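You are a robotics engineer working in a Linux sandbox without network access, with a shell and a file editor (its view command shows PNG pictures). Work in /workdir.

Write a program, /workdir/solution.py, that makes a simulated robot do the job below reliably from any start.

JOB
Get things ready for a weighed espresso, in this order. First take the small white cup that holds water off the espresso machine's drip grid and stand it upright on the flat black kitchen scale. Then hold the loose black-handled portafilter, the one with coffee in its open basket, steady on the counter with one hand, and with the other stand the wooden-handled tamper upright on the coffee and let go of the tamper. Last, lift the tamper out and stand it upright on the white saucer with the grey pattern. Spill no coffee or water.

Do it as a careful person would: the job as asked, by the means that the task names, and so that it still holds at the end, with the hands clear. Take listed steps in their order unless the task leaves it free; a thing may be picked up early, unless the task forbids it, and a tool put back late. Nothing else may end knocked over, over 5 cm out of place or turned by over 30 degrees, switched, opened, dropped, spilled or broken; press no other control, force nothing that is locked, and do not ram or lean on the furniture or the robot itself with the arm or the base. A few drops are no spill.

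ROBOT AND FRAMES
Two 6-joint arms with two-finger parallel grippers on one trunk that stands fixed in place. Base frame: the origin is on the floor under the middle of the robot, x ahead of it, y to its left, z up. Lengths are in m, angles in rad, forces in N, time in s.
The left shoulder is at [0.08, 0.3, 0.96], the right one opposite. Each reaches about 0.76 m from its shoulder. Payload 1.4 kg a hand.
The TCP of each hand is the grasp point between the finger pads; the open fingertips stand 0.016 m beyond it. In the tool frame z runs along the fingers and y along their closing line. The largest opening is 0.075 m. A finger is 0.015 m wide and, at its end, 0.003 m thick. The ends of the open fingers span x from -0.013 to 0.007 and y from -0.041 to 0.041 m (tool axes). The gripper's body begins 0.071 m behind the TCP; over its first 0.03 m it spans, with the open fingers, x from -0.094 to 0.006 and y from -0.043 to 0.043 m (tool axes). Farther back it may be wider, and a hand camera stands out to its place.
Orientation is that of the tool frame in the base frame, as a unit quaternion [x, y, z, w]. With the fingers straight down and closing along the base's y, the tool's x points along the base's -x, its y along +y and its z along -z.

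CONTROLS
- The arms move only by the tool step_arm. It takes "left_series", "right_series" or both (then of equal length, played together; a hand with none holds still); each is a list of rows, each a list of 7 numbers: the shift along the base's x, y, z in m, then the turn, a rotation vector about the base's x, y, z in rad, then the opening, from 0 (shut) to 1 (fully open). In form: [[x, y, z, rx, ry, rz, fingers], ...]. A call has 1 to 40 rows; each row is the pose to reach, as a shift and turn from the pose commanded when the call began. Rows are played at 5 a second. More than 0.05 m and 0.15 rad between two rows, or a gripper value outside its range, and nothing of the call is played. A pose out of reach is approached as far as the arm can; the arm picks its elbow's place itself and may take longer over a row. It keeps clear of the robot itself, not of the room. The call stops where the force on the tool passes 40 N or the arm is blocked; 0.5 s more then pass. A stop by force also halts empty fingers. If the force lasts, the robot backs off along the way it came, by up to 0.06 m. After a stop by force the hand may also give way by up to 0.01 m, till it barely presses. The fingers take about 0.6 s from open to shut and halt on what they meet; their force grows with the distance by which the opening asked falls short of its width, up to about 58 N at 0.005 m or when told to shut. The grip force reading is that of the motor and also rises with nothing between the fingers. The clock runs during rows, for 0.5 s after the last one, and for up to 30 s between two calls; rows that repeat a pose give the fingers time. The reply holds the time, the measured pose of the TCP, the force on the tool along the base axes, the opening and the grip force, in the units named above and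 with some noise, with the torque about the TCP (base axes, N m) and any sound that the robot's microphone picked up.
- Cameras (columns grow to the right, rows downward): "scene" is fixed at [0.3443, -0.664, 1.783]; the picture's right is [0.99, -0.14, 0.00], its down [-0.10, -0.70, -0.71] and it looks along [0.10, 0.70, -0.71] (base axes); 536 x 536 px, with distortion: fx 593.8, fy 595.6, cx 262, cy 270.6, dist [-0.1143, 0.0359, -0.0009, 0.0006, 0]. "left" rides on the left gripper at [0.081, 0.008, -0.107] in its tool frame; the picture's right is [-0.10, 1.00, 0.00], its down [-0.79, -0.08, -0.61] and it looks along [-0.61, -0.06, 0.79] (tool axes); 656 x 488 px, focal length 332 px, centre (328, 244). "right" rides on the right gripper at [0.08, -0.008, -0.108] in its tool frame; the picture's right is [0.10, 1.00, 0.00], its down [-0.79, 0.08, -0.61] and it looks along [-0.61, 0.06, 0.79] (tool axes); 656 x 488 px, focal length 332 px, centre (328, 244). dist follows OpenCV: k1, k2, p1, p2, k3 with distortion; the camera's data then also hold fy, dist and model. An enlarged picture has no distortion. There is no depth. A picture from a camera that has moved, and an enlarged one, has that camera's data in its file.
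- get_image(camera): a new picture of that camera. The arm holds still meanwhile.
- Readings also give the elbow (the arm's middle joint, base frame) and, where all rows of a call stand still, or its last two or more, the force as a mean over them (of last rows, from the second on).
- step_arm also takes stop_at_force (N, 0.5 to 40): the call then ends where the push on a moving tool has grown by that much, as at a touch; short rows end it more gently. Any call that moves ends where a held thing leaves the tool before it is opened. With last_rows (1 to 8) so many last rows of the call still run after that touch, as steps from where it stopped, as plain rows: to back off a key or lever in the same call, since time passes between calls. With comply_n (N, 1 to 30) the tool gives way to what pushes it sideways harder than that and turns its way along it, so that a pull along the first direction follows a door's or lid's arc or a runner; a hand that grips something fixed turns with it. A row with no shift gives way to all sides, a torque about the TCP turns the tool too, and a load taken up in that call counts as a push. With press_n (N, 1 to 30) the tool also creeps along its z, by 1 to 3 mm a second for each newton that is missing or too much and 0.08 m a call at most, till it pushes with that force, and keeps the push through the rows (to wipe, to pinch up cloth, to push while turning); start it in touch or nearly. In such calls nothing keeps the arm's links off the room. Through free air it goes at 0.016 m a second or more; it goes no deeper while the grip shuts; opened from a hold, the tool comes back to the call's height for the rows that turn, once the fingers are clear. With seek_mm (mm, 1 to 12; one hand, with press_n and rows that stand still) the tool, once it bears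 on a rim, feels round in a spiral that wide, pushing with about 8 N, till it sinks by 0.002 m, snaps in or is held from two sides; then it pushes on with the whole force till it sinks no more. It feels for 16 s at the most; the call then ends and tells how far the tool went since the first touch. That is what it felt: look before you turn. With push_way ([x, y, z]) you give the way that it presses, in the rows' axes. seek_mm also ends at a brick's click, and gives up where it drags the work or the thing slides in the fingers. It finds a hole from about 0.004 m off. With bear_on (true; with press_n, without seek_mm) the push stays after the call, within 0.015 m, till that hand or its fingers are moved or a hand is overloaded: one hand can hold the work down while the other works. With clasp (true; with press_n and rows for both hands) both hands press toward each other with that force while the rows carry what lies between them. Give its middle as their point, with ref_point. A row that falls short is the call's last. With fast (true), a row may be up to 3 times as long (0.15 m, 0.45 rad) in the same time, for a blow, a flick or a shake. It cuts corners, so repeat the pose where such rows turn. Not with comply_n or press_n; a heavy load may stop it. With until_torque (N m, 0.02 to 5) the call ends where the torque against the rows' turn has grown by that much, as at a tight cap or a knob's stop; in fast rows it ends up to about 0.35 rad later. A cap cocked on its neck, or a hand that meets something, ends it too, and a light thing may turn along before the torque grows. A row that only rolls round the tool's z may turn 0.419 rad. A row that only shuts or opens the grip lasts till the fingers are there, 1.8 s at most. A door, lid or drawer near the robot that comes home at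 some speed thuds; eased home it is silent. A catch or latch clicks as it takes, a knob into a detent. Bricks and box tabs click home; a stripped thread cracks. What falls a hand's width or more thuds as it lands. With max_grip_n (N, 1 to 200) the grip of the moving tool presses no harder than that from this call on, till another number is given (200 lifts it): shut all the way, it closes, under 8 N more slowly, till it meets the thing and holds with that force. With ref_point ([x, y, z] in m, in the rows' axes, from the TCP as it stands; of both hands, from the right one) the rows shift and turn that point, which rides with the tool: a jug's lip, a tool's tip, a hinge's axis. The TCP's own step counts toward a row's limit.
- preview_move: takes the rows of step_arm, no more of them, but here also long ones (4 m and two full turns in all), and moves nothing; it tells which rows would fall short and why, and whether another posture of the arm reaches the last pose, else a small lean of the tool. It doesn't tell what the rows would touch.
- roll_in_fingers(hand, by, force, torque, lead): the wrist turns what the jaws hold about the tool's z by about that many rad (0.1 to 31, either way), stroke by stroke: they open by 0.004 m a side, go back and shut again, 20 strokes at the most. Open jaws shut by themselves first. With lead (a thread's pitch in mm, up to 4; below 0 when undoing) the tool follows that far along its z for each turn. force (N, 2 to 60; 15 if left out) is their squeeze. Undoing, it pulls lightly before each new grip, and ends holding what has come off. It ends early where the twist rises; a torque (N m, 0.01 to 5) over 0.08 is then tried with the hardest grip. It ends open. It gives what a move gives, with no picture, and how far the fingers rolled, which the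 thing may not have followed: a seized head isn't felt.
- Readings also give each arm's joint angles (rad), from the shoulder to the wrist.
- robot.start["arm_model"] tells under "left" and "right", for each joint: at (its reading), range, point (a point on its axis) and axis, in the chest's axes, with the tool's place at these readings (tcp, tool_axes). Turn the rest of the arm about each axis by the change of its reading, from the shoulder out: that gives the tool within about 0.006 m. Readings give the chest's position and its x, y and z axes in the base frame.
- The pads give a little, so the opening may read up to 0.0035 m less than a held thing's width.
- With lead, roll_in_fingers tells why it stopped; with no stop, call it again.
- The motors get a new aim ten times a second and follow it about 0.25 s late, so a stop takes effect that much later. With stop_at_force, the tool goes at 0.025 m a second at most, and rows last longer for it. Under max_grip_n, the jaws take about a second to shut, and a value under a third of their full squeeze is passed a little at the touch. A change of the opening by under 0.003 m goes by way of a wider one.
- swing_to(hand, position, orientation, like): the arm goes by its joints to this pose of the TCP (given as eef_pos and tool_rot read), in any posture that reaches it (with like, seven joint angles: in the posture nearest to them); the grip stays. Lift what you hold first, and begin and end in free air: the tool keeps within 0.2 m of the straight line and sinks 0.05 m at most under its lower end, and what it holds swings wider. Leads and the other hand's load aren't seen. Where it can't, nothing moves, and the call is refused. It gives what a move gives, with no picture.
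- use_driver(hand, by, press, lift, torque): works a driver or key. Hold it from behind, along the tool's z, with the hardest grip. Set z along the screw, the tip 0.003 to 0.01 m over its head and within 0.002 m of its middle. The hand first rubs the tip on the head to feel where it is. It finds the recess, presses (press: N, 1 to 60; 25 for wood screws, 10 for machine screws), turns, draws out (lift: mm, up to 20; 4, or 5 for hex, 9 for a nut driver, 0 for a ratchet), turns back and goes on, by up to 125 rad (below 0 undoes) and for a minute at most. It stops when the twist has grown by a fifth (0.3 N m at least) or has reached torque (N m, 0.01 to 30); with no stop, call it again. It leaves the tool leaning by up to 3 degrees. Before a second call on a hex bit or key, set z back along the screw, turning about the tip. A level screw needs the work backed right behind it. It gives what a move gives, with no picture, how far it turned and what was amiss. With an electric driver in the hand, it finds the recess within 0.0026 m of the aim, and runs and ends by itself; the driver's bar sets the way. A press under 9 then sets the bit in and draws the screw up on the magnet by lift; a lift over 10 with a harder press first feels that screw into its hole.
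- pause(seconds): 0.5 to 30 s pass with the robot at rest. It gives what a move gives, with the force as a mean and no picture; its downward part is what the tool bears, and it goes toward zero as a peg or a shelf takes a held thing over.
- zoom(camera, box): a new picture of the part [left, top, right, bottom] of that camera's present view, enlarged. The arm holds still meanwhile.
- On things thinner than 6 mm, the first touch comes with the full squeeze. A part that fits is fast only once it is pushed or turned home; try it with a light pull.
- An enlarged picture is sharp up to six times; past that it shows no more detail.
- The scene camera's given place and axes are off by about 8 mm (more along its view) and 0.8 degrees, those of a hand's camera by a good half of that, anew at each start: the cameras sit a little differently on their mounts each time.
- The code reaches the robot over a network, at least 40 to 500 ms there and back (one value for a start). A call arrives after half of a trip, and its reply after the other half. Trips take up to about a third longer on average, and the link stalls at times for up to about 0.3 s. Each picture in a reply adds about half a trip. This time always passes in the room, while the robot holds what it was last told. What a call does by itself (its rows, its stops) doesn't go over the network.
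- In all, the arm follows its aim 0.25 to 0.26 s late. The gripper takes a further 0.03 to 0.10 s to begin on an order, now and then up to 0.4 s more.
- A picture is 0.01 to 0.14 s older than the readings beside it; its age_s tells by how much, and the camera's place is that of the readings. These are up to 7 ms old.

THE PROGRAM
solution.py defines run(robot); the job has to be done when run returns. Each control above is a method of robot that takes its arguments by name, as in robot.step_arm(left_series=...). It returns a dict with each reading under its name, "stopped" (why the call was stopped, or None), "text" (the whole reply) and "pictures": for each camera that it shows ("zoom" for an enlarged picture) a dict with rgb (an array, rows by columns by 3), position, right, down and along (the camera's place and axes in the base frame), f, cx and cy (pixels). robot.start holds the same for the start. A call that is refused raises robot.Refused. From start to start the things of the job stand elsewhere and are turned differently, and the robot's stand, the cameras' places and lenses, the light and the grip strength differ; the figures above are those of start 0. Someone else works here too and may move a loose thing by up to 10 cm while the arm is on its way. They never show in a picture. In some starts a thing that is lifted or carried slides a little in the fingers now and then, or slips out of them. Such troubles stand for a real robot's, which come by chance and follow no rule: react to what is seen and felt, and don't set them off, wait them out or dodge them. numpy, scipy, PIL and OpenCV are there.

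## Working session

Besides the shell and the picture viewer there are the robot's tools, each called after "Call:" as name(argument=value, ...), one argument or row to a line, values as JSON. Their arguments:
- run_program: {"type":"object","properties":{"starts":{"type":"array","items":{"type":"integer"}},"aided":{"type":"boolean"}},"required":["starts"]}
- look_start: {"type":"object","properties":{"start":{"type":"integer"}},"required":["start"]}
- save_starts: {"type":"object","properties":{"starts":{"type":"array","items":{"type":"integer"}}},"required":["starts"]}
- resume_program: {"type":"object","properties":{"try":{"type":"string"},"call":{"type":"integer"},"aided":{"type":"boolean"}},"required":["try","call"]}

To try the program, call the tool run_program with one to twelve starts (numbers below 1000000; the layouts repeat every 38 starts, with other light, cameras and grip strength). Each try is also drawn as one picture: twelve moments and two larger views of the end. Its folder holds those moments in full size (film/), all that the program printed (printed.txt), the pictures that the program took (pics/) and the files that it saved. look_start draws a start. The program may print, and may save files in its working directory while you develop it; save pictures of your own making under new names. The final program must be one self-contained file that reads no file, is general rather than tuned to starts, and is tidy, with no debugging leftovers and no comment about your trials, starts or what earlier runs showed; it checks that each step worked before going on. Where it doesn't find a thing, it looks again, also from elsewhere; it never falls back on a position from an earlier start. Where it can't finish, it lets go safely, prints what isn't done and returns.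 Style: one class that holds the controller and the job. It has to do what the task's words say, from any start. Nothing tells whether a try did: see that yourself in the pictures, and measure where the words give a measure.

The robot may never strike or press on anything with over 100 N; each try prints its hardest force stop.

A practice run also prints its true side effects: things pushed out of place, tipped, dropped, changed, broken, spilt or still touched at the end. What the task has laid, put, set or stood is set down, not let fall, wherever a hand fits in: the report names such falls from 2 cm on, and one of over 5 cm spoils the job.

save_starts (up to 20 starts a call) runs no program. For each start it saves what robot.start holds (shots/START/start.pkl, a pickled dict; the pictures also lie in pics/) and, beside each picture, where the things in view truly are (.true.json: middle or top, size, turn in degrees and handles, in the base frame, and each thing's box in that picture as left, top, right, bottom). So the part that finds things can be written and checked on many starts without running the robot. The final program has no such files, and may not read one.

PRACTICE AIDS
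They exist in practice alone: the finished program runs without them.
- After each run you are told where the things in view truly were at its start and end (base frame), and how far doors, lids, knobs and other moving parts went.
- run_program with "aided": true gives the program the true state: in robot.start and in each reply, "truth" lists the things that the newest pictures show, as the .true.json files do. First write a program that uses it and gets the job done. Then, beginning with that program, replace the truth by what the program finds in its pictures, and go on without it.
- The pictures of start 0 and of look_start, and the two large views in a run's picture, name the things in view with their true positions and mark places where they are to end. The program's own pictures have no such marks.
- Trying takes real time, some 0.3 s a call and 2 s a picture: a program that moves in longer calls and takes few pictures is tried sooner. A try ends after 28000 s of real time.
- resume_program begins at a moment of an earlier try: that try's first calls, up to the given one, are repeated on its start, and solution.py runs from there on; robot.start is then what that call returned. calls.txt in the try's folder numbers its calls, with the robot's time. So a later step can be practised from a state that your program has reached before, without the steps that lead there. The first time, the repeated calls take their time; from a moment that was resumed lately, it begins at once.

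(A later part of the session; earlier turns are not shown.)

Call:
run_program(
  starts=[10,35],
)

```text
start 10: the program ran to its end; ended at 115 s after 66 calls; force stops 0; side effects: none; picture: runs/009_start10/film.png
truly, at the start (base frame, m): espresso cup middle [0.772, 0.237, 1.032], turned -98.0 degrees; kitchen scale pan top [0.478, 0.28, 0.923], turned -90.0 degrees; portafilter middle [0.444, -0.001, 0.938], turned -98.0 degrees; tamper middle [0.406, 0.141, 0.948], turned -79.0 degrees; left portafilter top [0.514, -0.011, 0.955], turned -98.0 degrees; saucer middle [0.531, -0.151, 0.913], turned -163.0 degrees; kitchen scale tare button middle [0.374, 0.225, 0.924], slid to -0.0 (shut 0.0, open 0.002); kitchen scale middle [0.46, 0.28, 0.914], turned -90.0 degrees; steel milk jug middle [0.598, -0.43, 0.96], turned -95.0 degrees; dosing cup middle [0.6, -0.58, 0.935], turned -90.0 degrees; dry rag middle [0.668, 0.131, 0.917], its own corners [[0.611, 0.19, 0.908], [0.607, 0.18, 0.914], [0.591, 0.169, 0.915], [0.612, 0.189, 0.924]], 29% lying open
truly, at the end (base frame, m): espresso cup middle [0.772, 0.237, 1.032], turned -98.0 degrees; kitchen scale pan top [0.478, 0.28, 0.923], turned -90.0 degrees; portafilter middle [0.444, -0.001, 0.938], turned -98.0 degrees; tamper middle [0.406, 0.141, 0.948], turned -79.0 degrees; left portafilter top [0.514, -0.011, 0.955], turned -98.0 degrees; saucer middle [0.531, -0.151, 0.913], turned -163.0 degrees; kitchen scale tare button middle [0.374, 0.225, 0.924], slid to -0.0 (shut 0.0, open 0.002); kitchen scale middle [0.46, 0.28, 0.914], turned -90.0 degrees; steam wand middle [0.775, -0.108, 1.167], turned to -0.0 degrees (shut 0.0, open 30.0); steel milk jug middle [0.598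, -0.43, 0.96], turned -95.0 degrees; steam wand rag middle [0.765, -0.101, 1.013], its own corners [[0.836, -0.059, 1.02], [0.837, -0.14, 1.015], [0.698, -0.142, 1.014], [0.697, -0.062, 1.02]], 38% lying open; dry rag middle [0.668, 0.131, 0.917], its own corners [[0.611, 0.19, 0.908], [0.607, 0.18, 0.914], [0.591, 0.169, 0.915], [0.612, 0.189, 0.924]], 29% lying open; portafilter middle [0.714, 0.082, 1.123], turned -100.0 degrees; drip grid middle [0.767, 0.229, 1.015], turned -90.0 degrees; hot water spout middle [0.805, 0.235, 1.138], turned to 0.0 degrees (shut -24.0, open 24.0); right brew lever middle [0.747, 0.089, 1.312], turned to -28.0 degrees (shut -28.0, open 28.0)
truly, parts that move: kitchen scale tare button slides from 0 (shut) to 2 (open) mm: -0 at the start, -0 to -0 on the way, -0 at the end; hot water spout turns from -24 (shut) to 24 (open) degrees: 0 at the start, 0 to 0 on the way, 0 at the end; right brew lever turns from -28 (shut) to 28 (open) degrees: -28 at the start, -28 to -28 on the way, -28 at the end; left brew lever turns from -28 (shut) to 28 (open) degrees: -28 at the start, -28 to -28 on the way, -28 at the end; steam wand turns from 0 (shut) to 30 (open) degrees: -0 at the start, -0 to -0 on the way, -0 at the end

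start 35: the program ran to its end; ended at 104 s after 66 calls; force stops 0; side effects: none; picture: runs/009_start35/film.png
truly, at the start (base frame, m): espresso cup middle [0.772, 0.237, 1.032], turned -98.0 degrees; kitchen scale pan top [0.478, 0.28, 0.923], turned -90.0 degrees; portafilter middle [0.416, -0.014, 0.938], turned -95.0 degrees; tamper middle [0.4, 0.142, 0.948], turned -112.0 degrees; left portafilter top [0.487, -0.02, 0.955], turned -95.0 degrees; saucer middle [0.422, -0.263, 0.913], turned 48.0 degrees; kitchen scale tare button middle [0.374, 0.225, 0.924], slid to -0.0 (shut 0.0, open 0.002); kitchen scale middle [0.46, 0.28, 0.914], turned -90.0 degrees; steel milk jug middle [0.598, -0.43, 0.96], turned -95.0 degrees; dosing cup middle [0.6, -0.58, 0.935], turned -90.0 degrees; dry rag middle [0.668, 0.131, 0.917], its own corners [[0.611, 0.19, 0.908], [0.607, 0.18, 0.914], [0.591, 0.169, 0.915], [0.612, 0.189, 0.924]], 29% lying open
truly, at the end (base frame, m): espresso cup middle [0.772, 0.237, 1.032], turned -98.0 degrees; kitchen scale pan top [0.478, 0.28, 0.923], turned -90.0 degrees; portafilter middle [0.416, -0.014, 0.938], turned -95.0 degrees; tamper middle [0.4, 0.142, 0.948], turned -112.0 degrees; left portafilter top [0.487, -0.02, 0.955], turned -95.0 degrees; saucer middle [0.422, -0.263, 0.913], turned 48.0 degrees; kitchen scale tare button middle [0.374, 0.225, 0.924], slid to -0.0 (shut 0.0, open 0.002); kitchen scale middle [0.46, 0.28, 0.914], turned -90.0 degrees; steam wand middle [0.775, -0.108, 1.167], turned to -0.0 degrees (shut 0.0, open 30.0); steel milk jug middle [0.598, -0.43, 0.96], turned -95.0 degrees; steam wand rag middle [0.765, -0.101, 1.013], its own corners [[0.836, -0.059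, 1.02], [0.837, -0.14, 1.015], [0.698, -0.142, 1.014], [0.697, -0.062, 1.02]], 38% lying open; dry rag middle [0.668, 0.131, 0.917], its own corners [[0.611, 0.19, 0.908], [0.607, 0.18, 0.914], [0.591, 0.169, 0.915], [0.612, 0.189, 0.924]], 29% lying open; portafilter middle [0.714, 0.082, 1.123], turned -100.0 degrees; drip grid middle [0.767, 0.229, 1.015], turned -90.0 degrees; hot water spout middle [0.805, 0.235, 1.138], turned to 0.0 degrees (shut -24.0, open 24.0); right brew lever middle [0.747, 0.089, 1.312], turned to -28.0 degrees (shut -28.0, open 28.0)
truly, parts that move: kitchen scale tare button slides from 0 (shut) to 2 (open) mm: -0 at the start, -0 to -0 on the way, -0 at the end; hot water spout turns from -24 (shut) to 24 (open) degrees: 0 at the start, 0 to 0 on the way, 0 at the end; left brew lever turns from -28 (shut) to 28 (open) degrees: -28 at the start, -28 to -28 on the way, -28 at the end; right brew lever turns from -28 (shut) to 28 (open) degrees: -28 at the start, -28 to -28 on the way, -28 at the end; steam wand turns from 0 (shut) to 30 (open) degrees: -0 at the start, -0 to -0 on the way, -0 at the end
```

```bash
cd /workdir; paste runs/009_start10/log.txt <(cut -d'[' -f2 runs/009_start35/log.txt)
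```

```text
left 0.1 1 [-3. 14.  0. 16. -5.  6.] [0. 0. 0. 0. 0. 0.]	-3.  9.  6. 11. -3.  0.] 
left 0.1 -1 [ -6. -17.  23. -25.  -9.  -9.] [-2.  0.  0.  0. -1.  0.]	-14. -16.  16. -20. -23. -14.] 
left 0.1 1 [  5.  16. -18.  20.   8.   9.] [0. 0. 0. 0. 0. 0.]	  7.  19. -21.  23.  14.  14.] 
left 0.1 -1 [ -7. -15.  16. -20. -13.  -9.] [0. 0. 0. 0. 0. 0.]	 -9.  -7.   6. -12. -14. -14.] 
left 0.1 -1 [-2.  3. -4.  5. -7. -4.] [ 0.  0.  0.  0. -3. -2.]	 1. -6.  7. -3.  3.  3.] 
left 0.1 1 [  7.  11. -15.  18.  15.   9.] [2. 0. 0. 0. 2. 0.]	  4.  18. -18.  17.   5.   8.] 
left 0.1 1 [ 3. -5.  3. -3. -0.  2.] [ 2. -2. -2.  0.  0.  0.]	 4. -3.  5. -2.  3.  2.] 
left 0.1 -1 [ -6. -18.  18. -16.  -9.  -9.] [ 0. -2.  0.  0.  0.  0.]	 -6. -19.  18. -19. -10. -11.] 
left 0.02 1 [  8.  17. -17.  11.  10.   6.] [ 0.  0.  0. -2.  0.  0.]	 12.  20. -20.  18.  15.  13.] 
left 0.02 -1 [ -8. -13.   8.  -6. -10.  -4.] [0. 0. 0. 0. 0. 0.]	-10. -19.  18. -13.  -9.  -9.] 
left 0.02 1 [ 12.  16. -13.   9.  10.   6.] [ 0.  0.  0.  0. -1.  0.]	  8.  20. -20.  20.   6.   6.] 
left 0.02 -1 [-15. -13.  10.  -6. -13.  -6.] [0. 0. 0. 0. 1. 2.]	 -3. -17.  15.  -8.  -2.  -1.] 
left 0.02 -1 [ 2. -6. 11. -9.  1.  3.] [-2.  0.  0.  0.  0.  2.]	-3.  6. -1. -6. -6. -4.] 
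left 0.02 1 [  6.  15. -13.   7.   9.   8.] [ 0.  0.  0. -2. -2.  0.]	 8. 10. -9.  8.  8.  6.] 
left 0.02 1 [-1.  2. -8.  4. -3.  2.] [ 1.  0. -2.  0.  0.  2.]	-1.  4. -8.  8.  2. -2.] 
left 0.02 -1 [-10. -13.  13.  -9. -16. -11.] [0. 0. 0. 0. 0. 0.]	 -6. -18.  17. -11.  -6.  -6.] 
right 0.1 1 [ -1.  23. -15.  20.  -3.   2.] [ 0.  0.  0.  0.  0. -2.]	 5. 14. -2. 13.  8.  4.] 
right 0.1 -1 [ -7. -18.  20. -18.  -8. -13.] [0. 0. 2. 0. 0. 0.]	 -9. -13.  14. -18. -15.  -9.] 
right 0.1 1 [ 11.  18. -16.  16.   9.  14.] [2. 0. 0. 0. 0. 0.]	  6.  20. -21.  18.   9.   7.] 
right 0.1 -1 [-13. -14.   9. -12. -16.  -9.] [ 0.  0.  0. -1.  0.  0.]	-11. -18.  14. -13. -15. -11.] 
right 0.1 -1 [ 5. -8.  9. -4.  8. -9.] [0. 0. 0. 0. 1. 0.]	 5.  5.  3. -1. 10.  1.] 
right 0.1 1 [  6.  29. -30.  22.   4.  16.] [ 2.  2. -6.  4.  0.  0.]	  4.  16. -22.  22.   4.  11.] 
right 0.1 1 [ 2.  4. -4.  2.  4.  1.] [0. 0. 0. 0. 0. 0.]	 0. -1. -0. -1.  2. -1.] 
right 0.1 -1 [ -7. -22.  14. -12.  -8. -15.] [0. 0. 0. 0. 2. 0.]	 -7. -13.  10. -13. -13.  -7.] 
right 0.02 1 [ 6. 13. -8.  8.  3. 11.] [ 0.  0. -2.  0.  0.  0.]	  8.  15. -11.   8.  12.  11.] 
right 0.02 -1 [-8. -9.  1. -5.  1. -7.] [-2.  0.  2. -2.  0.  0.]	 -8. -18.  20. -11.  -6.  -8.] 
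right 0.02 1 [  6.  18. -11.   6.   1.   9.] [ 0.  0.  0.  2.  0. -2.]	  8.  18. -20.  18.   4.   4.] 
right 0.02 -1 [ -8. -20.  20.  -9.  -5. -11.] [-2.  0.  0.  0.  0.  0.]	-11. -16.  15. -16.  -8.  -9.] 
right 0.02 -1 [ -1.  -6.   9. -12.   0.   2.] [ 0.  0.  0. -2.  0.  0.]	 -0.  -5.  10. -10.  -3.  -1.] 
right 0.02 1 [  8.  18. -16.  11.   6.   5.] [ 0.  0. -2.  0.  0.  0.]	  9.  19. -20.  22.  10.   9.] 
right 0.02 1 [-3.  3. -8.  7. -3.  0.] [ 2.  0. -1.  2.  2.  0.]	-3. -3.  4. -3. -1.  1.] 
right 0.02 -1 [ -6. -17.  10.  -5.  -1.  -9.] [-2.  0.  2.  0.  0.  0.]	 -6. -20.  20. -13.  -4.  -9.] 
```

```bash
cd /workdir; ls; ls dev runs; cat dev/kin.py; cat dev/lib.py
```

```text
dev
mont.py
pics
runs
shots
solution.py
start0
tab.py
dev:
__pycache__
kin.py
lib.py
ortho.py
vis.py

runs:
002_start5
004_start0
004_start10
004_start5
005_start0
006_start0
007_start0
008_start10
008_start35
009_start10
009_start35
import numpy as np
from scipy.spatial.transform import Rotation as Rot
UP,FORE,BEND,L56,L6T,OFF=0.264,0.2523,0.2404,0.074,0.1663,0.044
LO=np.array([-2.583,-1.5359,0.035,-1.5359,0.035,-2.0595]); HI=np.array([3.0194,2.0595,3.054,1.5359,3.1067,2.0595])
SIDE={'left':1,'right':-1}
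def tool(yaw,pitch,roll=0.):
    "pitch below horizontal; camera underneath at roll 0"
    z=np.array([np.cos(yaw)*np.cos(pitch),np.sin(yaw)*np.cos(pitch),-np.sin(pitch)])
    y=np.array([-np.sin(yaw),np.cos(yaw),0]); x=np.cross(y,z)
    return np.c_[x,y,z]@Rot.from_rotvec([0,0,roll]).as_matrix()
def fk(h,q):
    s=SIDE[h]; az=-s*q[0]; e=np.array([np.cos(az),np.sin(az),0]); Z=np.array([0,0,1.])
    d=lambda a: e*np.sin(a)+Z*np.cos(a)
    S=np.array([0.06,0.3*s,0.96])+0.02*e
    E=S+UP*d(q[1]); W=E+FORE*d(q[1]+q[2]-BEND); a=q[1]+q[2]+q[3]
    W6=W+L56*d(a)
    R=tool(az,a-np.pi/2)@Rot.from_rotvec([-s*(q[4]-np.pi/2),0,0]).as_matrix()@Rot.from_rotvec([0,0,-s*q[5]]).as_matrix()
    return W6+L6T*R[:,2]+OFF*R[:,0],R,(S,E,W,W6)
def ik(h,p,R):
    s=SIDE[h]; W6=p-L6T*R[:,2]-OFF*R[:,0]; v=W6-np.array([0.06,0.3*s,0.96])
    az=np.arctan2(v[1],v[0]); e=np.array([np.cos(az),np.sin(az),0]); z=R[:,2]
    a=np.arctan2(z@e,z[2])
    if a<-np.pi/2: a+=2*np.pi
    r=np.hypot(v[0],v[1])-0.02-L56*np.sin(a); zz=v[2]-L56*np.cos(a); D=np.hypot(r,zz)
    c=(D*D-UP*UP-FORE*FORE)/(2*UP*FORE)
    b=np.arccos(np.clip(c,-1,1))
    q1=np.arctan2(r,zz)-np.arctan2(FORE*np.sin(b),UP+FORE*np.cos(b)); q2=b+BEND
    M=tool(az,a-np.pi/2).T@R
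    rx=np.arctan2(-M[1,2],M[2,2]); rz=np.arctan2(-M[0,1],M[0,0])
    q=np.array([-s*az,q1,q2,a-q1-q2,np.pi/2-s*rx,-s*rz])
    return q,min((q-LO).min(),(HI-q).min()),UP+FORE-D
import numpy as np, pickle, sys
from kin import *
np.set_printoptions(precision=4,suppress=True,linewidth=170)
D=np.radians
def proj(p,P):
    d=np.atleast_2d(P)-p['position']; z=d@p['along']; x=d@p['right']/z; y=d@p['down']/z
    k=p.get('dist',[0]*5); r2=x*x+y*y; s=1+k[0]*r2+k[1]*r2*r2
    return np.squeeze(np.c_[p['cx']+p['f']*x*s,p['cy']+p.get('fy',p['f'])*y*s])
class Bot:
    def __init__(s,robot):
        s.r=robot; s.st=dict(robot.start); s.grip={h:min(1,s.st[h+'_gripper_width']/.075) for h in SIDE}
        s.T={}; s.note(robot.start); s.logf=open('log.txt','w'); s.rec=[]; s.n=0
    def note(s,r):
        s.st.update(r)
        for t in r.get('truth',[]) or []: s.T[t['name']]=t
        return r
    def log(s,*a): print(*a,file=s.logf,flush=True)
    def pose(s,h): return np.array(s.st[h+'_eef_pos']),Rot.from_quat(s.st[h+'_tool_rot']).as_matrix()
    def q(s,h): return np.delete(s.st[h+'_joint angles'],2)
    def rows(s,h,rows,**k):
        r=s.note(s.r.step_arm(**{h+'_series':[[float(v) for v in x] for x in rows]},**k))
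        ex=[f'{a}: {r[a]}' for a in r if ' ' in a and 'joint angles' not in a and 'chest' not in a and 'joints allow' not in a]
        if r['stopped'] or ex: s.log('  !',r['stopped'],ex)
        return r
    def rel(s,h,d,w=(0,0,0),step=.02,turn=.1,hold=1,**k):
        d=np.array(d,float); w=np.array(w,float)
        n=int(min(38,max(1,np.ceil(np.linalg.norm(d)/step),np.ceil(np.linalg.norm(w)/turn))))
        return s.rows(h,[[*(d*min(1,i/n)),*(w*min(1,i/n)),s.grip[h]] for i in range(1,n+1+hold)],**k)
    def line(s,h,p,R=None,it=1,**k):
        for _ in range(it):
            p0,R0=s.pose(h)
            r=s.rel(h,np.array(p)-p0,(0,0,0) if R is None else Rot.from_matrix(R@R0.T).as_rotvec(),**k)
        return r
    def joint(s,h,p,R):
        q1,m,sl=ik(h,np.array(p),R)
        if m<0 or sl<0: s.log('  unreachable',h,p,m,sl,q1)
        q0=s.q(h); n=int(min(38,max(2,np.ceil(np.abs(q1-q0).sum()/.13))))
        p0,R0,_=fk(h,q0); rows=[]
        for i in range(1,n+2):
            a,B,_=fk(h,q0+(q1-q0)*min(1,i/n)); rows.append([*(a-p0),*Rot.from_matrix(B@R0.T).as_rotvec(),s.grip[h]])
        return s.rows(h,rows)
    def hand(s,h,g,n=3,**k):
        s.grip[h]=g; return s.rows(h,[[0]*6+[g]]*n,**k)
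    def show(s,h,tag=''):
        p,R=s.pose(h); z=R[:,2]
        s.log(tag,h,'t',s.st['time'],'p',p,'pitch %.1f yaw %.1f roll %.1f'%(np.degrees(-np.arcsin(z[2])),np.degrees(np.arctan2(-R[0,1],R[1,1])),np.degrees(np.arcsin(R[2,1]))),'F',s.st[h+'_contact_force'],'w',s.st[h+'_gripper_width'],'g',s.st[h+'_grasp_force'])
    def pic(s,c,tag='',box=None):
        r=s.note(s.r.get_image(camera=c) if box is None else s.r.zoom(camera=c,box=[int(v) for v in box]))
        p=r['pictures'][c if box is None else 'zoom']
        s.rec.append(dict(tag=tag,cam=c,box=box,pic=p,truth=r.get('truth'),st={k:v for k,v in s.st.items() if k not in('pictures','truth','text')}))
        return p
    def zoomat(s,c,P,half,tag='',p=None):
        p=p or s.r.start['pictures'][c]; u,v=proj(p,np.array(P)); H,W=p['rgb'].shape[:2]; hx=half*W/H
        u=np.clip(u,hx,W-hx); v=np.clip(v,half,H-half)
        return s.pic(c,tag,[u-hx,v-half,u+hx,v+half])
    def save(s): pickle.dump(s.rec,open('rec.pkl','wb'))
```

```bash
cd /workdir; cat dev/vis.py; cat /tmp/cal.py; cat /tmp/t3.py; cat tab.py; cat mont.py
```

```text
import numpy as np, cv2
from scipy.spatial.transform import Rotation as Rot
from scipy.ndimage import gaussian_filter1d, maximum_filter1d
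def unit(v): return v/np.linalg.norm(v,axis=-1,keepdims=True)
def make_view(p):
    return dict(eye=np.array(p['position'],float),axes=np.array([p['right'],p['down'],p['along']],float),f=np.array([p['f'],p.get('fy',p['f'])]),
                c=np.array([p['cx'],p['cy']]),dist=np.array(p.get('dist',[0]*5),float),img=cv2.GaussianBlur(p['rgb'].astype(np.float32),(0,0),.7),rgb=p['rgb'])
def project(v,P):
    d=(P-v['eye'])@v['axes'].T; xy=d[...,:2]/np.maximum(d[...,2:],1e-3)
    if v['dist'].any():
        k1,k2,p1,p2,k3=v['dist']; x,y=xy[...,0],xy[...,1]; r2=np.minimum(x*x+y*y,1.5)
        s=1+r2*(k1+r2*(k2+r2*k3)); xy=np.stack([x*s+2*p1*x*y+p2*(r2+2*x*x),y*s+p1*(r2+2*y*y)+2*p2*x*y],-1)
    return xy*v['f']+v['c']-.5
def ray(v,uv):
    xy=(np.asarray(uv,float)+.5-v['c'])/v['f']
    if v['dist'].any(): xy=cv2.undistortPoints(xy.reshape(-1,1,2),np.eye(3),v['dist']).reshape(xy.shape)
    return np.concatenate([xy,np.ones_like(xy[...,:1])],-1)@v['axes']
def sample(img,uv):
    m=uv.reshape(-1,2).astype(np.float32); n=len(m); w=1024
    m=np.resize(m,((n+w-1)//w,w,2))
    out=cv2.remap(img,m,None,cv2.INTER_LINEAR,borderMode=cv2.BORDER_REPLICATE)
    return out.reshape(-1,*img.shape[2:])[:n].reshape(*uv.shape[:-1],*img.shape[2:])
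def inside(v,uv,m=2):
    h,w=v['img'].shape[:2]
    return (uv[...,0]>m)&(uv[...,0]<w-1-m)&(uv[...,1]>m)&(uv[...,1]<h-1-m)
def edge_profiles(v,uv,n,sign,reach):
    s=np.arange(-reach-1,reach+2); t=n[:,::-1]*[1,-1]
    c=sum(sample(v['img'],uv[:,None]+s[None,:,None]*n[:,None]+k*t[:,None]) for k in(-1.2,0,1.2))/3
    g=(c[:,:-2]-c[:,2:])/(12+.1*(c[:,:-2]+c[:,2:]).mean(-1,keepdims=True)/2)
    lum=g.mean(-1); mag=np.sqrt(lum**2+4*((g-lum[...,None])**2).mean(-1))
    return np.where(sign[:,None]*lum<0,0,mag)
def fit(v,edges,x0,sigma,search,rng=np.random.default_rng(0),reach=None):
    """edges(x)->(P,N,sign,J) with J (n,3,k); sigma prior; search = half range"""
    x=np.array(x0,float); x0=x.copy(); sigma=np.array(sigma,float); search=np.array(search,float)
    for shrink in (1,.3,.1,0,0,0):
        P,N,sign,J=edges(x)
        uv=project(v,P); n=unit(project(v,P+1e-4*N)-uv); ok=inside(v,uv)
        if ok.sum()<12: return x,0.,None
        P,uv,n,sign,J=P[ok],uv[ok],n[ok],sign[ok],J[ok]
        A=np.stack([((project(v,P+1e-5*J[...,k])-uv)*n).sum(1)/1e-5 for k in range(len(x))],1)
        if shrink:
            D=rng.uniform(-1,1,(6000,len(x)))*search*shrink; D[0]=0
            S=D@A.T; reach=int(np.clip(np.percentile(np.abs(S),97),4,90))
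            g=edge_profiles(v,uv,n,sign,reach); g=g/(g+.5); w=max(.8,reach/14)
            g=gaussian_filter1d(maximum_filter1d(g,2*int(w)+1,axis=1),w,axis=1); g-=g.mean(1,keepdims=True)*.5
            i=np.rint(S).astype(int)+reach
            sc=np.where((i>=0)&(i<=2*reach),g[np.arange(len(g)),np.clip(i,0,2*reach)],0).mean(1)-.004*(((x+D-x0)/sigma)**2).sum(1)
            x=x+D[sc.argmax()]
        else:
            reach=4; g=edge_profiles(v,uv,n,sign,reach); s=np.arange(-reach,reach+1)
            peak=(g[:,1:-1]>=g[:,:-2])&(g[:,1:-1]>g[:,2:])
            i=(np.sqrt(g[:,1:-1])*peak*np.exp(-s[1:-1]**2/12)).argmax(1)+1; r=np.arange(len(g))
            a,b,c=g[r,i-1],g[r,i],g[r,i+1]; off=s[i]+np.clip(.5*(a-c)/np.minimum(a-2*b+c,-1e-6),-.5,.5)
            w0=peak[r,i-1]*b**2/(b**2+.3**2); d=np.zeros(len(x))
            for _ in range(5):
                w=w0/(1+((off-A@d)/.8)**2); H=(A.T*w)@A/4+np.diag(sigma**-2.)
                d=np.linalg.solve(H,(A.T*w)@off/4-(x-x0)/sigma**2)
            x=x+d
    res=off-A@d; good=(w0>.4)&(np.abs(res)<1.3)
    return x,good.mean(),dict(uv=uv+n*(A@d)[:,None],good=good,cov=np.linalg.inv(H),res=res,w=w0,P=P,n=n,A=A)
def draw(v,info,img=None):
    im=np.ascontiguousarray((255*(v['rgb']/255.)**.7).astype(np.uint8)) if img is None else img
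    if info:
        for (a,b),g in zip(info['uv'],info['good']): cv2.circle(im,(int(round(a*8)),int(round(b*8))),8,(0,255,0) if g else (255,0,0),-1,cv2.LINE_AA,3)
    return im
def nominal(h):
    s={'left':1,'right':-1}[h]; r=unit(np.array([-.0977*s,.9952,0])); a=np.array([-.609,-.0598*s,.791]); a=unit(a-r*(a@r))
    return np.array([.08,.008*s,-.1085]),np.array([r,np.cross(a,r),a])
def finger_edges(F,W,eye=np.array([.08,0,-.1085])):
    L=np.array(F)/1000+[0,W,0]; t=np.array([.125,.375,.625,.875])[None,:,None]
    P=(L[:-1,None]*(1-t)+L[1:,None]*t).reshape(-1,3); T=np.repeat(np.diff(L,axis=0),4,0)
    N=unit(np.cross(P-eye,T)); N*=np.sign(N[0,1])
    P=np.r_[P,P*[1,-1,1]]; N=np.r_[N,N*[1,-1,1]]
    return lambda x:(P-x,N,-np.ones(len(P)),np.tile(-np.eye(3),(len(P),1,1)))
def lathe(profile,rings,eye,step=.002):
    """profile (mm) runs from the foot outward, up and back in; rings {vertex: sign}; eye in the thing's frame"""
    pr=np.array(profile,float)/1000; d=np.hypot(*eye[:2]); az=np.arctan2(eye[1],eye[0])
    seg=np.diff(pr,axis=0); nrm=unit(seg[:,::-1]*[1,-1])
    ring=lambda r,z,a: np.stack(np.broadcast_arrays(r*np.cos(a+az),r*np.sin(a+az),z),-1)
    P=[];N=[];S=[]
    for i,(n,a,s) in enumerate(zip(nrm,pr,seg)):
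        c=(n[0]*a[0]-n[1]*(eye[2]-a[1]))/(n[0]*d+1e-12)
        if abs(c)<1 and n[0]>0:
            k=max(1,int(round(np.hypot(*s)/step))); q=a+s*((np.arange(k)+.5)/k)[:,None]
            for t in(np.arccos(c),-np.arccos(c)): P.append(ring(q[:,0],q[:,1],t)); N.append(np.tile(ring(*n,t),(k,1))); S.append(np.zeros(k))
        if i==0 or a[0]<1e-3: continue
        k=int(2*np.pi*a[0]/step); t=(np.arange(k)+.5)*2*np.pi/k; p=ring(*a,t); to=unit(eye-p)
        n0,n1=ring(*nrm[i-1],t),ring(*n,t); f0,f1=(n0*to).sum(1),(n1*to).sum(1)
        convex=seg[i-1,0]*s[1]-seg[i-1,1]*s[0]>0
        rim=(f0*f1<0)&convex; keep=rim|((f0>.05)&(f1>.05)&(i in rings))
        m=unit(np.cross(ring(1,0,t+np.pi/2),to)); way=np.where(rim[:,None],n0+n1,ring(*unit(s),t)); m*=np.sign((m*way).sum(1))[:,None]
        P.append(p[keep]); N.append(m[keep]); S.append(np.full(keep.sum(),rings.get(i,0)))
    P,N,S=map(np.concatenate,(P,N,S))
    ok=~hidden(profile,P+N*4e-4,eye)
    return P[ok],N[ok],S[ok]
def hidden(profile,P,eye,start=.002):
    mask=np.zeros((700,320),np.uint8); cv2.fillPoly(mask,[np.rint(np.array(profile)*4+[0,240]).astype(np.int32)],1); mask[:,-1]=0; mask[[0,-1]]=0
    Q=P[:,None]+unit(eye-P)[:,None]*np.arange(start,.13,.0015)[:,None]
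    return mask[np.clip(Q[...,2]*4000+240.5,0,699).astype(int),np.clip(np.hypot(Q[...,0],Q[...,1])*4000+.5,0,319).astype(int)].any(1)
def lathe_model(v,profile,rings,step=.002,pivot=0.,keep=None):
    def edges(x):
        R=Rot.from_rotvec([x[3],x[4],0]).as_matrix(); c=np.array([0,0,pivot])
        P,N,S=lathe(profile,rings,R.T@(v['eye']-x[:3])+c,step)
        if keep is not None: k=keep(P); P,N,S=P[k],N[k],S[k]
        Q=(P-c)@R.T; J=np.concatenate([np.tile(np.eye(3),(len(P),1,1)),np.stack([np.cross(a,Q) for a in np.eye(3)[:2]],-1)],-1)
        return Q+x[:3],N@R.T,S,J
    return edges
TAMPER=[(0,0),(28.5,0),(28.5,5.5),(12.5,17),(12,20),(10.3,30),(11.2,40),(12.5,48.3),(14.9,55.5),(18.9,62),(20.8,67),(20.9,72),(20.3,77),(17.1,81.6),(12.7,83.8),(8,85.4),(0,86)]
CUP=[(0,0),(14,0),(14.9,4),(18.8,8),(24.2,15),(27.4,24),(30,35),(31.3,51),(30.5,52.9),(28.3,52.3),(27,30),(15,8),(0,6)]
SAUCER=[(0,0),(25,0),(59,14),(59.5,15.5),(58,16),(25,6),(0,5)]
BASKET=[(0,-20),(33,-20),(35,-1),(34,0),(29.5,0),(29.5,-17),(0,-17)]
FINGER=[(6.5,23.2,-52.7),(6.5,21.7,-48),(6.5,15.7,-33.6),(6.5,11.5,-23.6),(6.5,7.7,-14.9),(6.5,5.6,-5.2),(6.5,4,5),(6.5,2,14.8),(3,0,14.7),(-4.4,0,13.3),(-8.9,0,8.7),(-16,0,.9),(-25.3,0,-13.1),(-33.5,0,-26.1)]
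def features(v):
    c=np.log(v['img']+8); lum=c.mean(2); warm=c[...,0]-c[...,2]
    return dict(dark=-lum,wood=warm*2,white=lum*.7-warm*2)
def hand_mask(v,w):
    "v in the tool frame"
    m=np.zeros(v['img'].shape[:2],np.uint8); F=np.array(FINGER+[(-50,0,-60),(6.5,26,-72)])/1000+[0,w/2,0]
    for P in (F,F*[1,-1,1],np.array([(.007,.07,-.062),(.007,-.07,-.062),(-.03,-.07,-.1),(-.03,.07,-.1)])):
        cv2.fillPoly(m,[np.rint(project(v,P)).astype(np.int32)],1)
    return cv2.dilate(m,np.ones((9,9)))
import sys; sys.path.insert(0,'/workdir/dev'); sys.path.insert(0,'/workdir')
import pickle,cv2,json,time
from mont import mont
from lib import *
from vis import *
def polyline(P,eye,out,step=.008):
    P=np.array(P,float); A=[];N=[]
    for a,b in zip(P[:-1],P[1:]):
        k=max(1,int(np.linalg.norm(b-a)/step)); Q=a+(b-a)*((np.arange(k)+.5)/k)[:,None]; n=unit(np.cross(b-a,Q-eye)); o=np.cross(b-a,[0,0,1])*out
        A.append(Q); N.append(n*np.sign(n@o)[:,None])
    return np.concatenate(A),np.concatenate(N)
def world(T,eye):
    o=np.array(T['kitchen scale pan']['top'])-[.478,.28,.923]; parts=[]
    for pr,rings,p,feat,keep in [(TAMPER,{2:0},np.array(T['tamper']['centre'])-[0,0,.043],'wood',lambda P:P[:,2]>.004),(SAUCER,{},np.array(T['saucer']['centre'])-[0,0,.008],'white',lambda P:P[:,2]>.013),
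        (BASKET,{4:1},np.array(T['left portafilter']['top'])+[0,0,.018],'light',lambda P:np.hypot(P[:,0],P[:,1])<.031),(CUP,{},o+[.7735,.2474,1.005],'white',lambda P:P[:,2]>.012)]:
        P,N,S=lathe(pr,rings,eye-p,.004); k=keep(P); parts.append((P[k]+p,N[k],S[k],feat))
    c=o+[.46,.28,.923]
    for a,b in [((.11,-.065),(.11,.065)),((.09,.085),(-.09,.085)),((-.09,-.085),(.09,-.085)),((-.11,.065),(-.11,-.065))]:
        a,b=c+[*a,0],c+[*b,0]
        if np.cross(b-a,[0,0,1])@(eye-a)<0: P,N=polyline([a,b],eye,1); parts.append((P,N,-np.ones(len(P)),'dark'))
    P,N=polyline([o+[.6965,.6,1.007],o+[.6965,-.04,1.007]],eye,1,.02); 
    return parts
if __name__=='__main__':
  res=[];ims=[]
  for s in (10,35):
    R=pickle.load(open(f'/workdir/runs/008_start{s}/rec.pkl','rb')); T={}
    for t in R[0]['truth']: T.setdefault(t['name'],t)
    S0=pickle.load(open(f'/workdir/shots/{s}/start.pkl','rb')); off={}
    for h in SIDE:
        v=make_view(S0['pictures'][h]); v['eye'],v['axes']=nominal(h); off[h]=fit(v,finger_edges(FINGER,.0375),np.zeros(3),[.006]*3,[.012]*3)[0]
    for r in R[1:]:
        h=r['cam']; v=make_view(r['pic']); e,ax=nominal(h); mask=hand_mask(dict(v,eye=e+off[h],axes=ax),.075)
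        Rt=v['axes'].T@ax; pt=v['eye']-Rt@e; v['eye']=pt+Rt@(e+off[h]); F=features(v); F['light']=-F['dark']*-1
        parts=world(T,v['eye']); rng=np.random.default_rng(0); best=np.zeros(6); piv=pt-.12*Rt[:,2]
        for rad,tr,K in((.11,.015,12000),(.03,.012,6000),(.015,.008,6000)):
            X=best+np.c_[rng.uniform(-tr,tr,(K,3)),rng.uniform(-rad,rad,(K,3))]; M=Rot.from_rotvec(X[:,3:]).as_matrix(); sc=0
            for P,N,S,feat in parts:
                P,N=P[::2],N[::2]; val=0; ok=True
                if feat=='light': sg=-1
                else: sg=1
                for sgn in(-1,1):
                    uv=project(v,np.einsum('kij,nj->kni',M,P+sgn*N*tr*.4-piv)+piv+X[:,None,:3]); val=val-sgn*sg*sample(F[feat],uv); ok=ok&inside(v,uv)&(sample(mask,uv)==0)
                sc=sc+(ok*np.clip(val,-.5,.5)).sum(1)
            best=X[sc.argmax()]
        def E(x):
            M=Rot.from_rotvec(x[3:]).as_matrix(); parts=world(T,M.T@(v['eye']-piv-x[:3])+piv); P,N,S=[np.concatenate([p[i] for p in parts]) for i in range(3)]
            Q=(P-piv)@M.T; P=Q+piv+x[:3]; k=sample(mask,project(v,P))==0
            J=np.concatenate([np.tile(np.eye(3),(len(P),1,1)),np.stack([np.cross(a,Q) for a in np.eye(3)],-1)],-1)
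            return P[k],(N@M.T)[k],S[k],J[k]
        x,q,inf=fit(v,E,best,[.03]*3+[.1]*3,[.004]*3+[.01]*3)
        if inf is None: continue
        M=Rot.from_rotvec(x[3:]).as_matrix(); true_p=M.T@(pt-piv-x[:3])+piv; sd=np.sqrt(np.diag(inf['cov']))
        res.append(dict(s=s,h=h,q=np.delete(r['st'][h+'_joint angles'],2),p=pt,R=Rt,tp=true_p,tR=M.T@Rt,cov=inf['cov'],x=x,piv=piv,good=q,n=inf['good'].sum()))
        print(s,h[0],'dp',np.round((true_p-pt)*1e3,1),'dR tool',np.round(np.degrees(Rt.T@-x[3:]),1),'q%.2f n%d'%(q,inf['good'].sum()),'sd %.1f %.1f'%(sd[:3].max()*1e3,np.degrees(sd[3:].max())))
        ims.append(draw(v,inf))
  pickle.dump(res,open('/tmp/cal.pkl','wb')); mont(ims[::6],'/tmp/a.png',4,.6)
exec(open('/tmp/t.py').read().split('jobs=')[0])
FING=[(0,3,7,9),(-6,4,-8,13),(-4,8,-30,13),(-24,8,-30,14),(-7,12,-55,16),(-35,12,-55,16),(-60,12,-62,16),(-82,12,-65,13)]
BODY=[(x,y,-82,18) for x in(-12,-44,-78) for y in(-28,0,28)]+[(-44,0,z,32) for z in(-110,-135,-160,-185)]+[(88,0,-119,20)]+[(x,0,-124,8) for x in(0,18,36,54)]
def spheres(h,q,w):
    p,R,(S,E,W,W6)=fk(h,q); L=[(x,s*(y+w*500),z,r) for x,y,z,r in FING for s in(1,-1)]+BODY; L=np.array(L)/1000
    out=[(p+R@l[:3],l[3]) for l in L]; n=unit(np.cross([0,0,1],S-[.06,.3*SIDE[h],.96])); l=unit(W6-W); up=np.cross(l,n)
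    a=q[1]+q[2]; e=np.cross(n,[0,0,1]); f=e*np.sin(a)+np.array([0,0,np.cos(a)]); E2=W-.245*f
    out+=[(W6+up*.05,.038),(W6+up*.07,.038),(W,.045),((W+W6)/2,.042),(E,.045)]+[(E2+(W-E2)*t,.038) for t in np.arange(0,1,.2)]+[(S+(E-S)*t,.036) for t in np.arange(0,1,.2)]
    return out
out=[]
for r in R7[:3]:
    v=make_view(r['pic']); v['eye']=v['eye']-[.0126,.0113,.0033]; im=draw(v,None)
    for c,rad in spheres('left',np.delete(r['st']['left_joint angles'],2),.075):
        uv=project(v,c); cv2.circle(im,(int(uv[0]),int(uv[1])),int(rad*v['f'][0]/((c-v['eye'])@v['axes'][2])),(0,255,0),1)
    out.append(im)
for i in (5,8,7):
    s=pickle.load(open(f'/workdir/shots/{i}/start.pkl','rb')); v=make_view(s['pictures']['scene']); im=draw(v,None)
    T={t['name']:t for t in json.load(open(f'/workdir/shots/{i}/pics/000_left.true.json'))['things']}; o=np.array(T['kitchen scale pan']['top'])-[.478,.28,.923]
    def line(P,c=(255,0,0)): cv2.polylines(im,[np.rint(project(v,np.array(P)+o)*8).astype(np.int32)],False,c,1,cv2.LINE_AA,3)
    line([(.315,y,.905) for y in np.arange(-.9,1.1,.1)])
    line([(.697,y,1.005) for y in np.linspace(-.155,.615,9)]+[(.84,.615,1.005),(.84,-.155,1.005),(.697,-.155,1.005)])
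    t=np.linspace(0,2*np.pi,30)
    for y in(.392,.07):
        for z,r in((1.29,.058),(1.235,.058),(1.15,.045)): line(np.c_[.783+r*np.cos(t),y+r*np.sin(t),z+0*t],(0,255,0))
    line([(.783,.07,1.135),(.61,.101,1.112)],(0,255,255)); line([(.783,.07,1.31),(.685,.122,1.32)],(0,255,255)); line([(.783,.392,1.31),(.685,.444,1.32)],(0,255,255))
    line([(.747,-.12,1.187),(.73,-.125,1.03)],(0,255,255)); line([(.747,-.12,1.187),(.88,-.065,1.27)],(0,255,255))
    line([(.88,-.155,1.33),(.88,.615,1.33)],(255,0,255))
    line([(.68,-.47,1.0),(.68,-.8,1.0),(.85,-.8,1.0),(.85,-.47,1.0),(.68,-.47,1.0)],(255,255,0))
    out.append(im)
mont(out,'/tmp/a.png',3)
import json,pickle,sys,glob,numpy as np
for i in sorted(int(d.split('/')[1]) for d in glob.glob('shots/*')):
    T={}
    for c in ['scene','left','right']:
        for t in json.load(open(f'shots/{i}/pics/000_{c}.true.json'))['things']: T.setdefault(t['name'],t)
    s=pickle.load(open(f'shots/{i}/start.pkl','rb'))
    def f(n,k='centre'):
        t=T.get(n)
        if not t: return '   -   '
        return '%.3f %.3f %.3f y%d'%(*t.get('centre',t.get('top')),t['yaw'])
    print(i,'cup',f('espresso cup'),'|pan',f('kitchen scale pan'),'|bask',f('left portafilter'),'|tamp',f('tamper'),'|sau',f('saucer'))
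print()
names=set()
for i in sorted(int(d.split('/')[1]) for d in glob.glob('shots/*')):
    s=pickle.load(open(f'shots/{i}/start.pkl','rb'))
    for c in ['scene','left','right']:
        for t in json.load(open(f'shots/{i}/pics/000_{c}.true.json'))['things']: names.add(t['name'])
    p=s['pictures']['scene']
    print(i,s['left_eef_pos'],s['right_eef_pos'],s['chest position'],p['position'],p['f'],p['rgb'].shape,s['pictures']['left']['f'],s['pictures']['left']['rgb'].shape, p.get('model'), s['pictures']['left'].get('dist'))
print(names)
import sys
from PIL import Image
def mont(files,out,cols=3,scale=1.0):
    ims=[Image.open(f).convert('RGB') if isinstance(f,str) else Image.fromarray(f) for f in files]
    w=int(max(i.width for i in ims)*scale); h=int(max(i.height for i in ims)*scale)
    rows=(len(ims)+cols-1)//cols
    W=Image.new('RGB',(w*cols,h*rows))
    for k,im in enumerate(ims):
        if scale!=1: im=im.resize((int(im.width*scale),int(im.height*scale)),Image.LANCZOS)
        W.paste(im,(k%cols*w,k//cols*h))
    W.save(out)
if __name__=='__main__':
    mont(sys.argv[4:],sys.argv[1],int(sys.argv[2]),float(sys.argv[3]))
```

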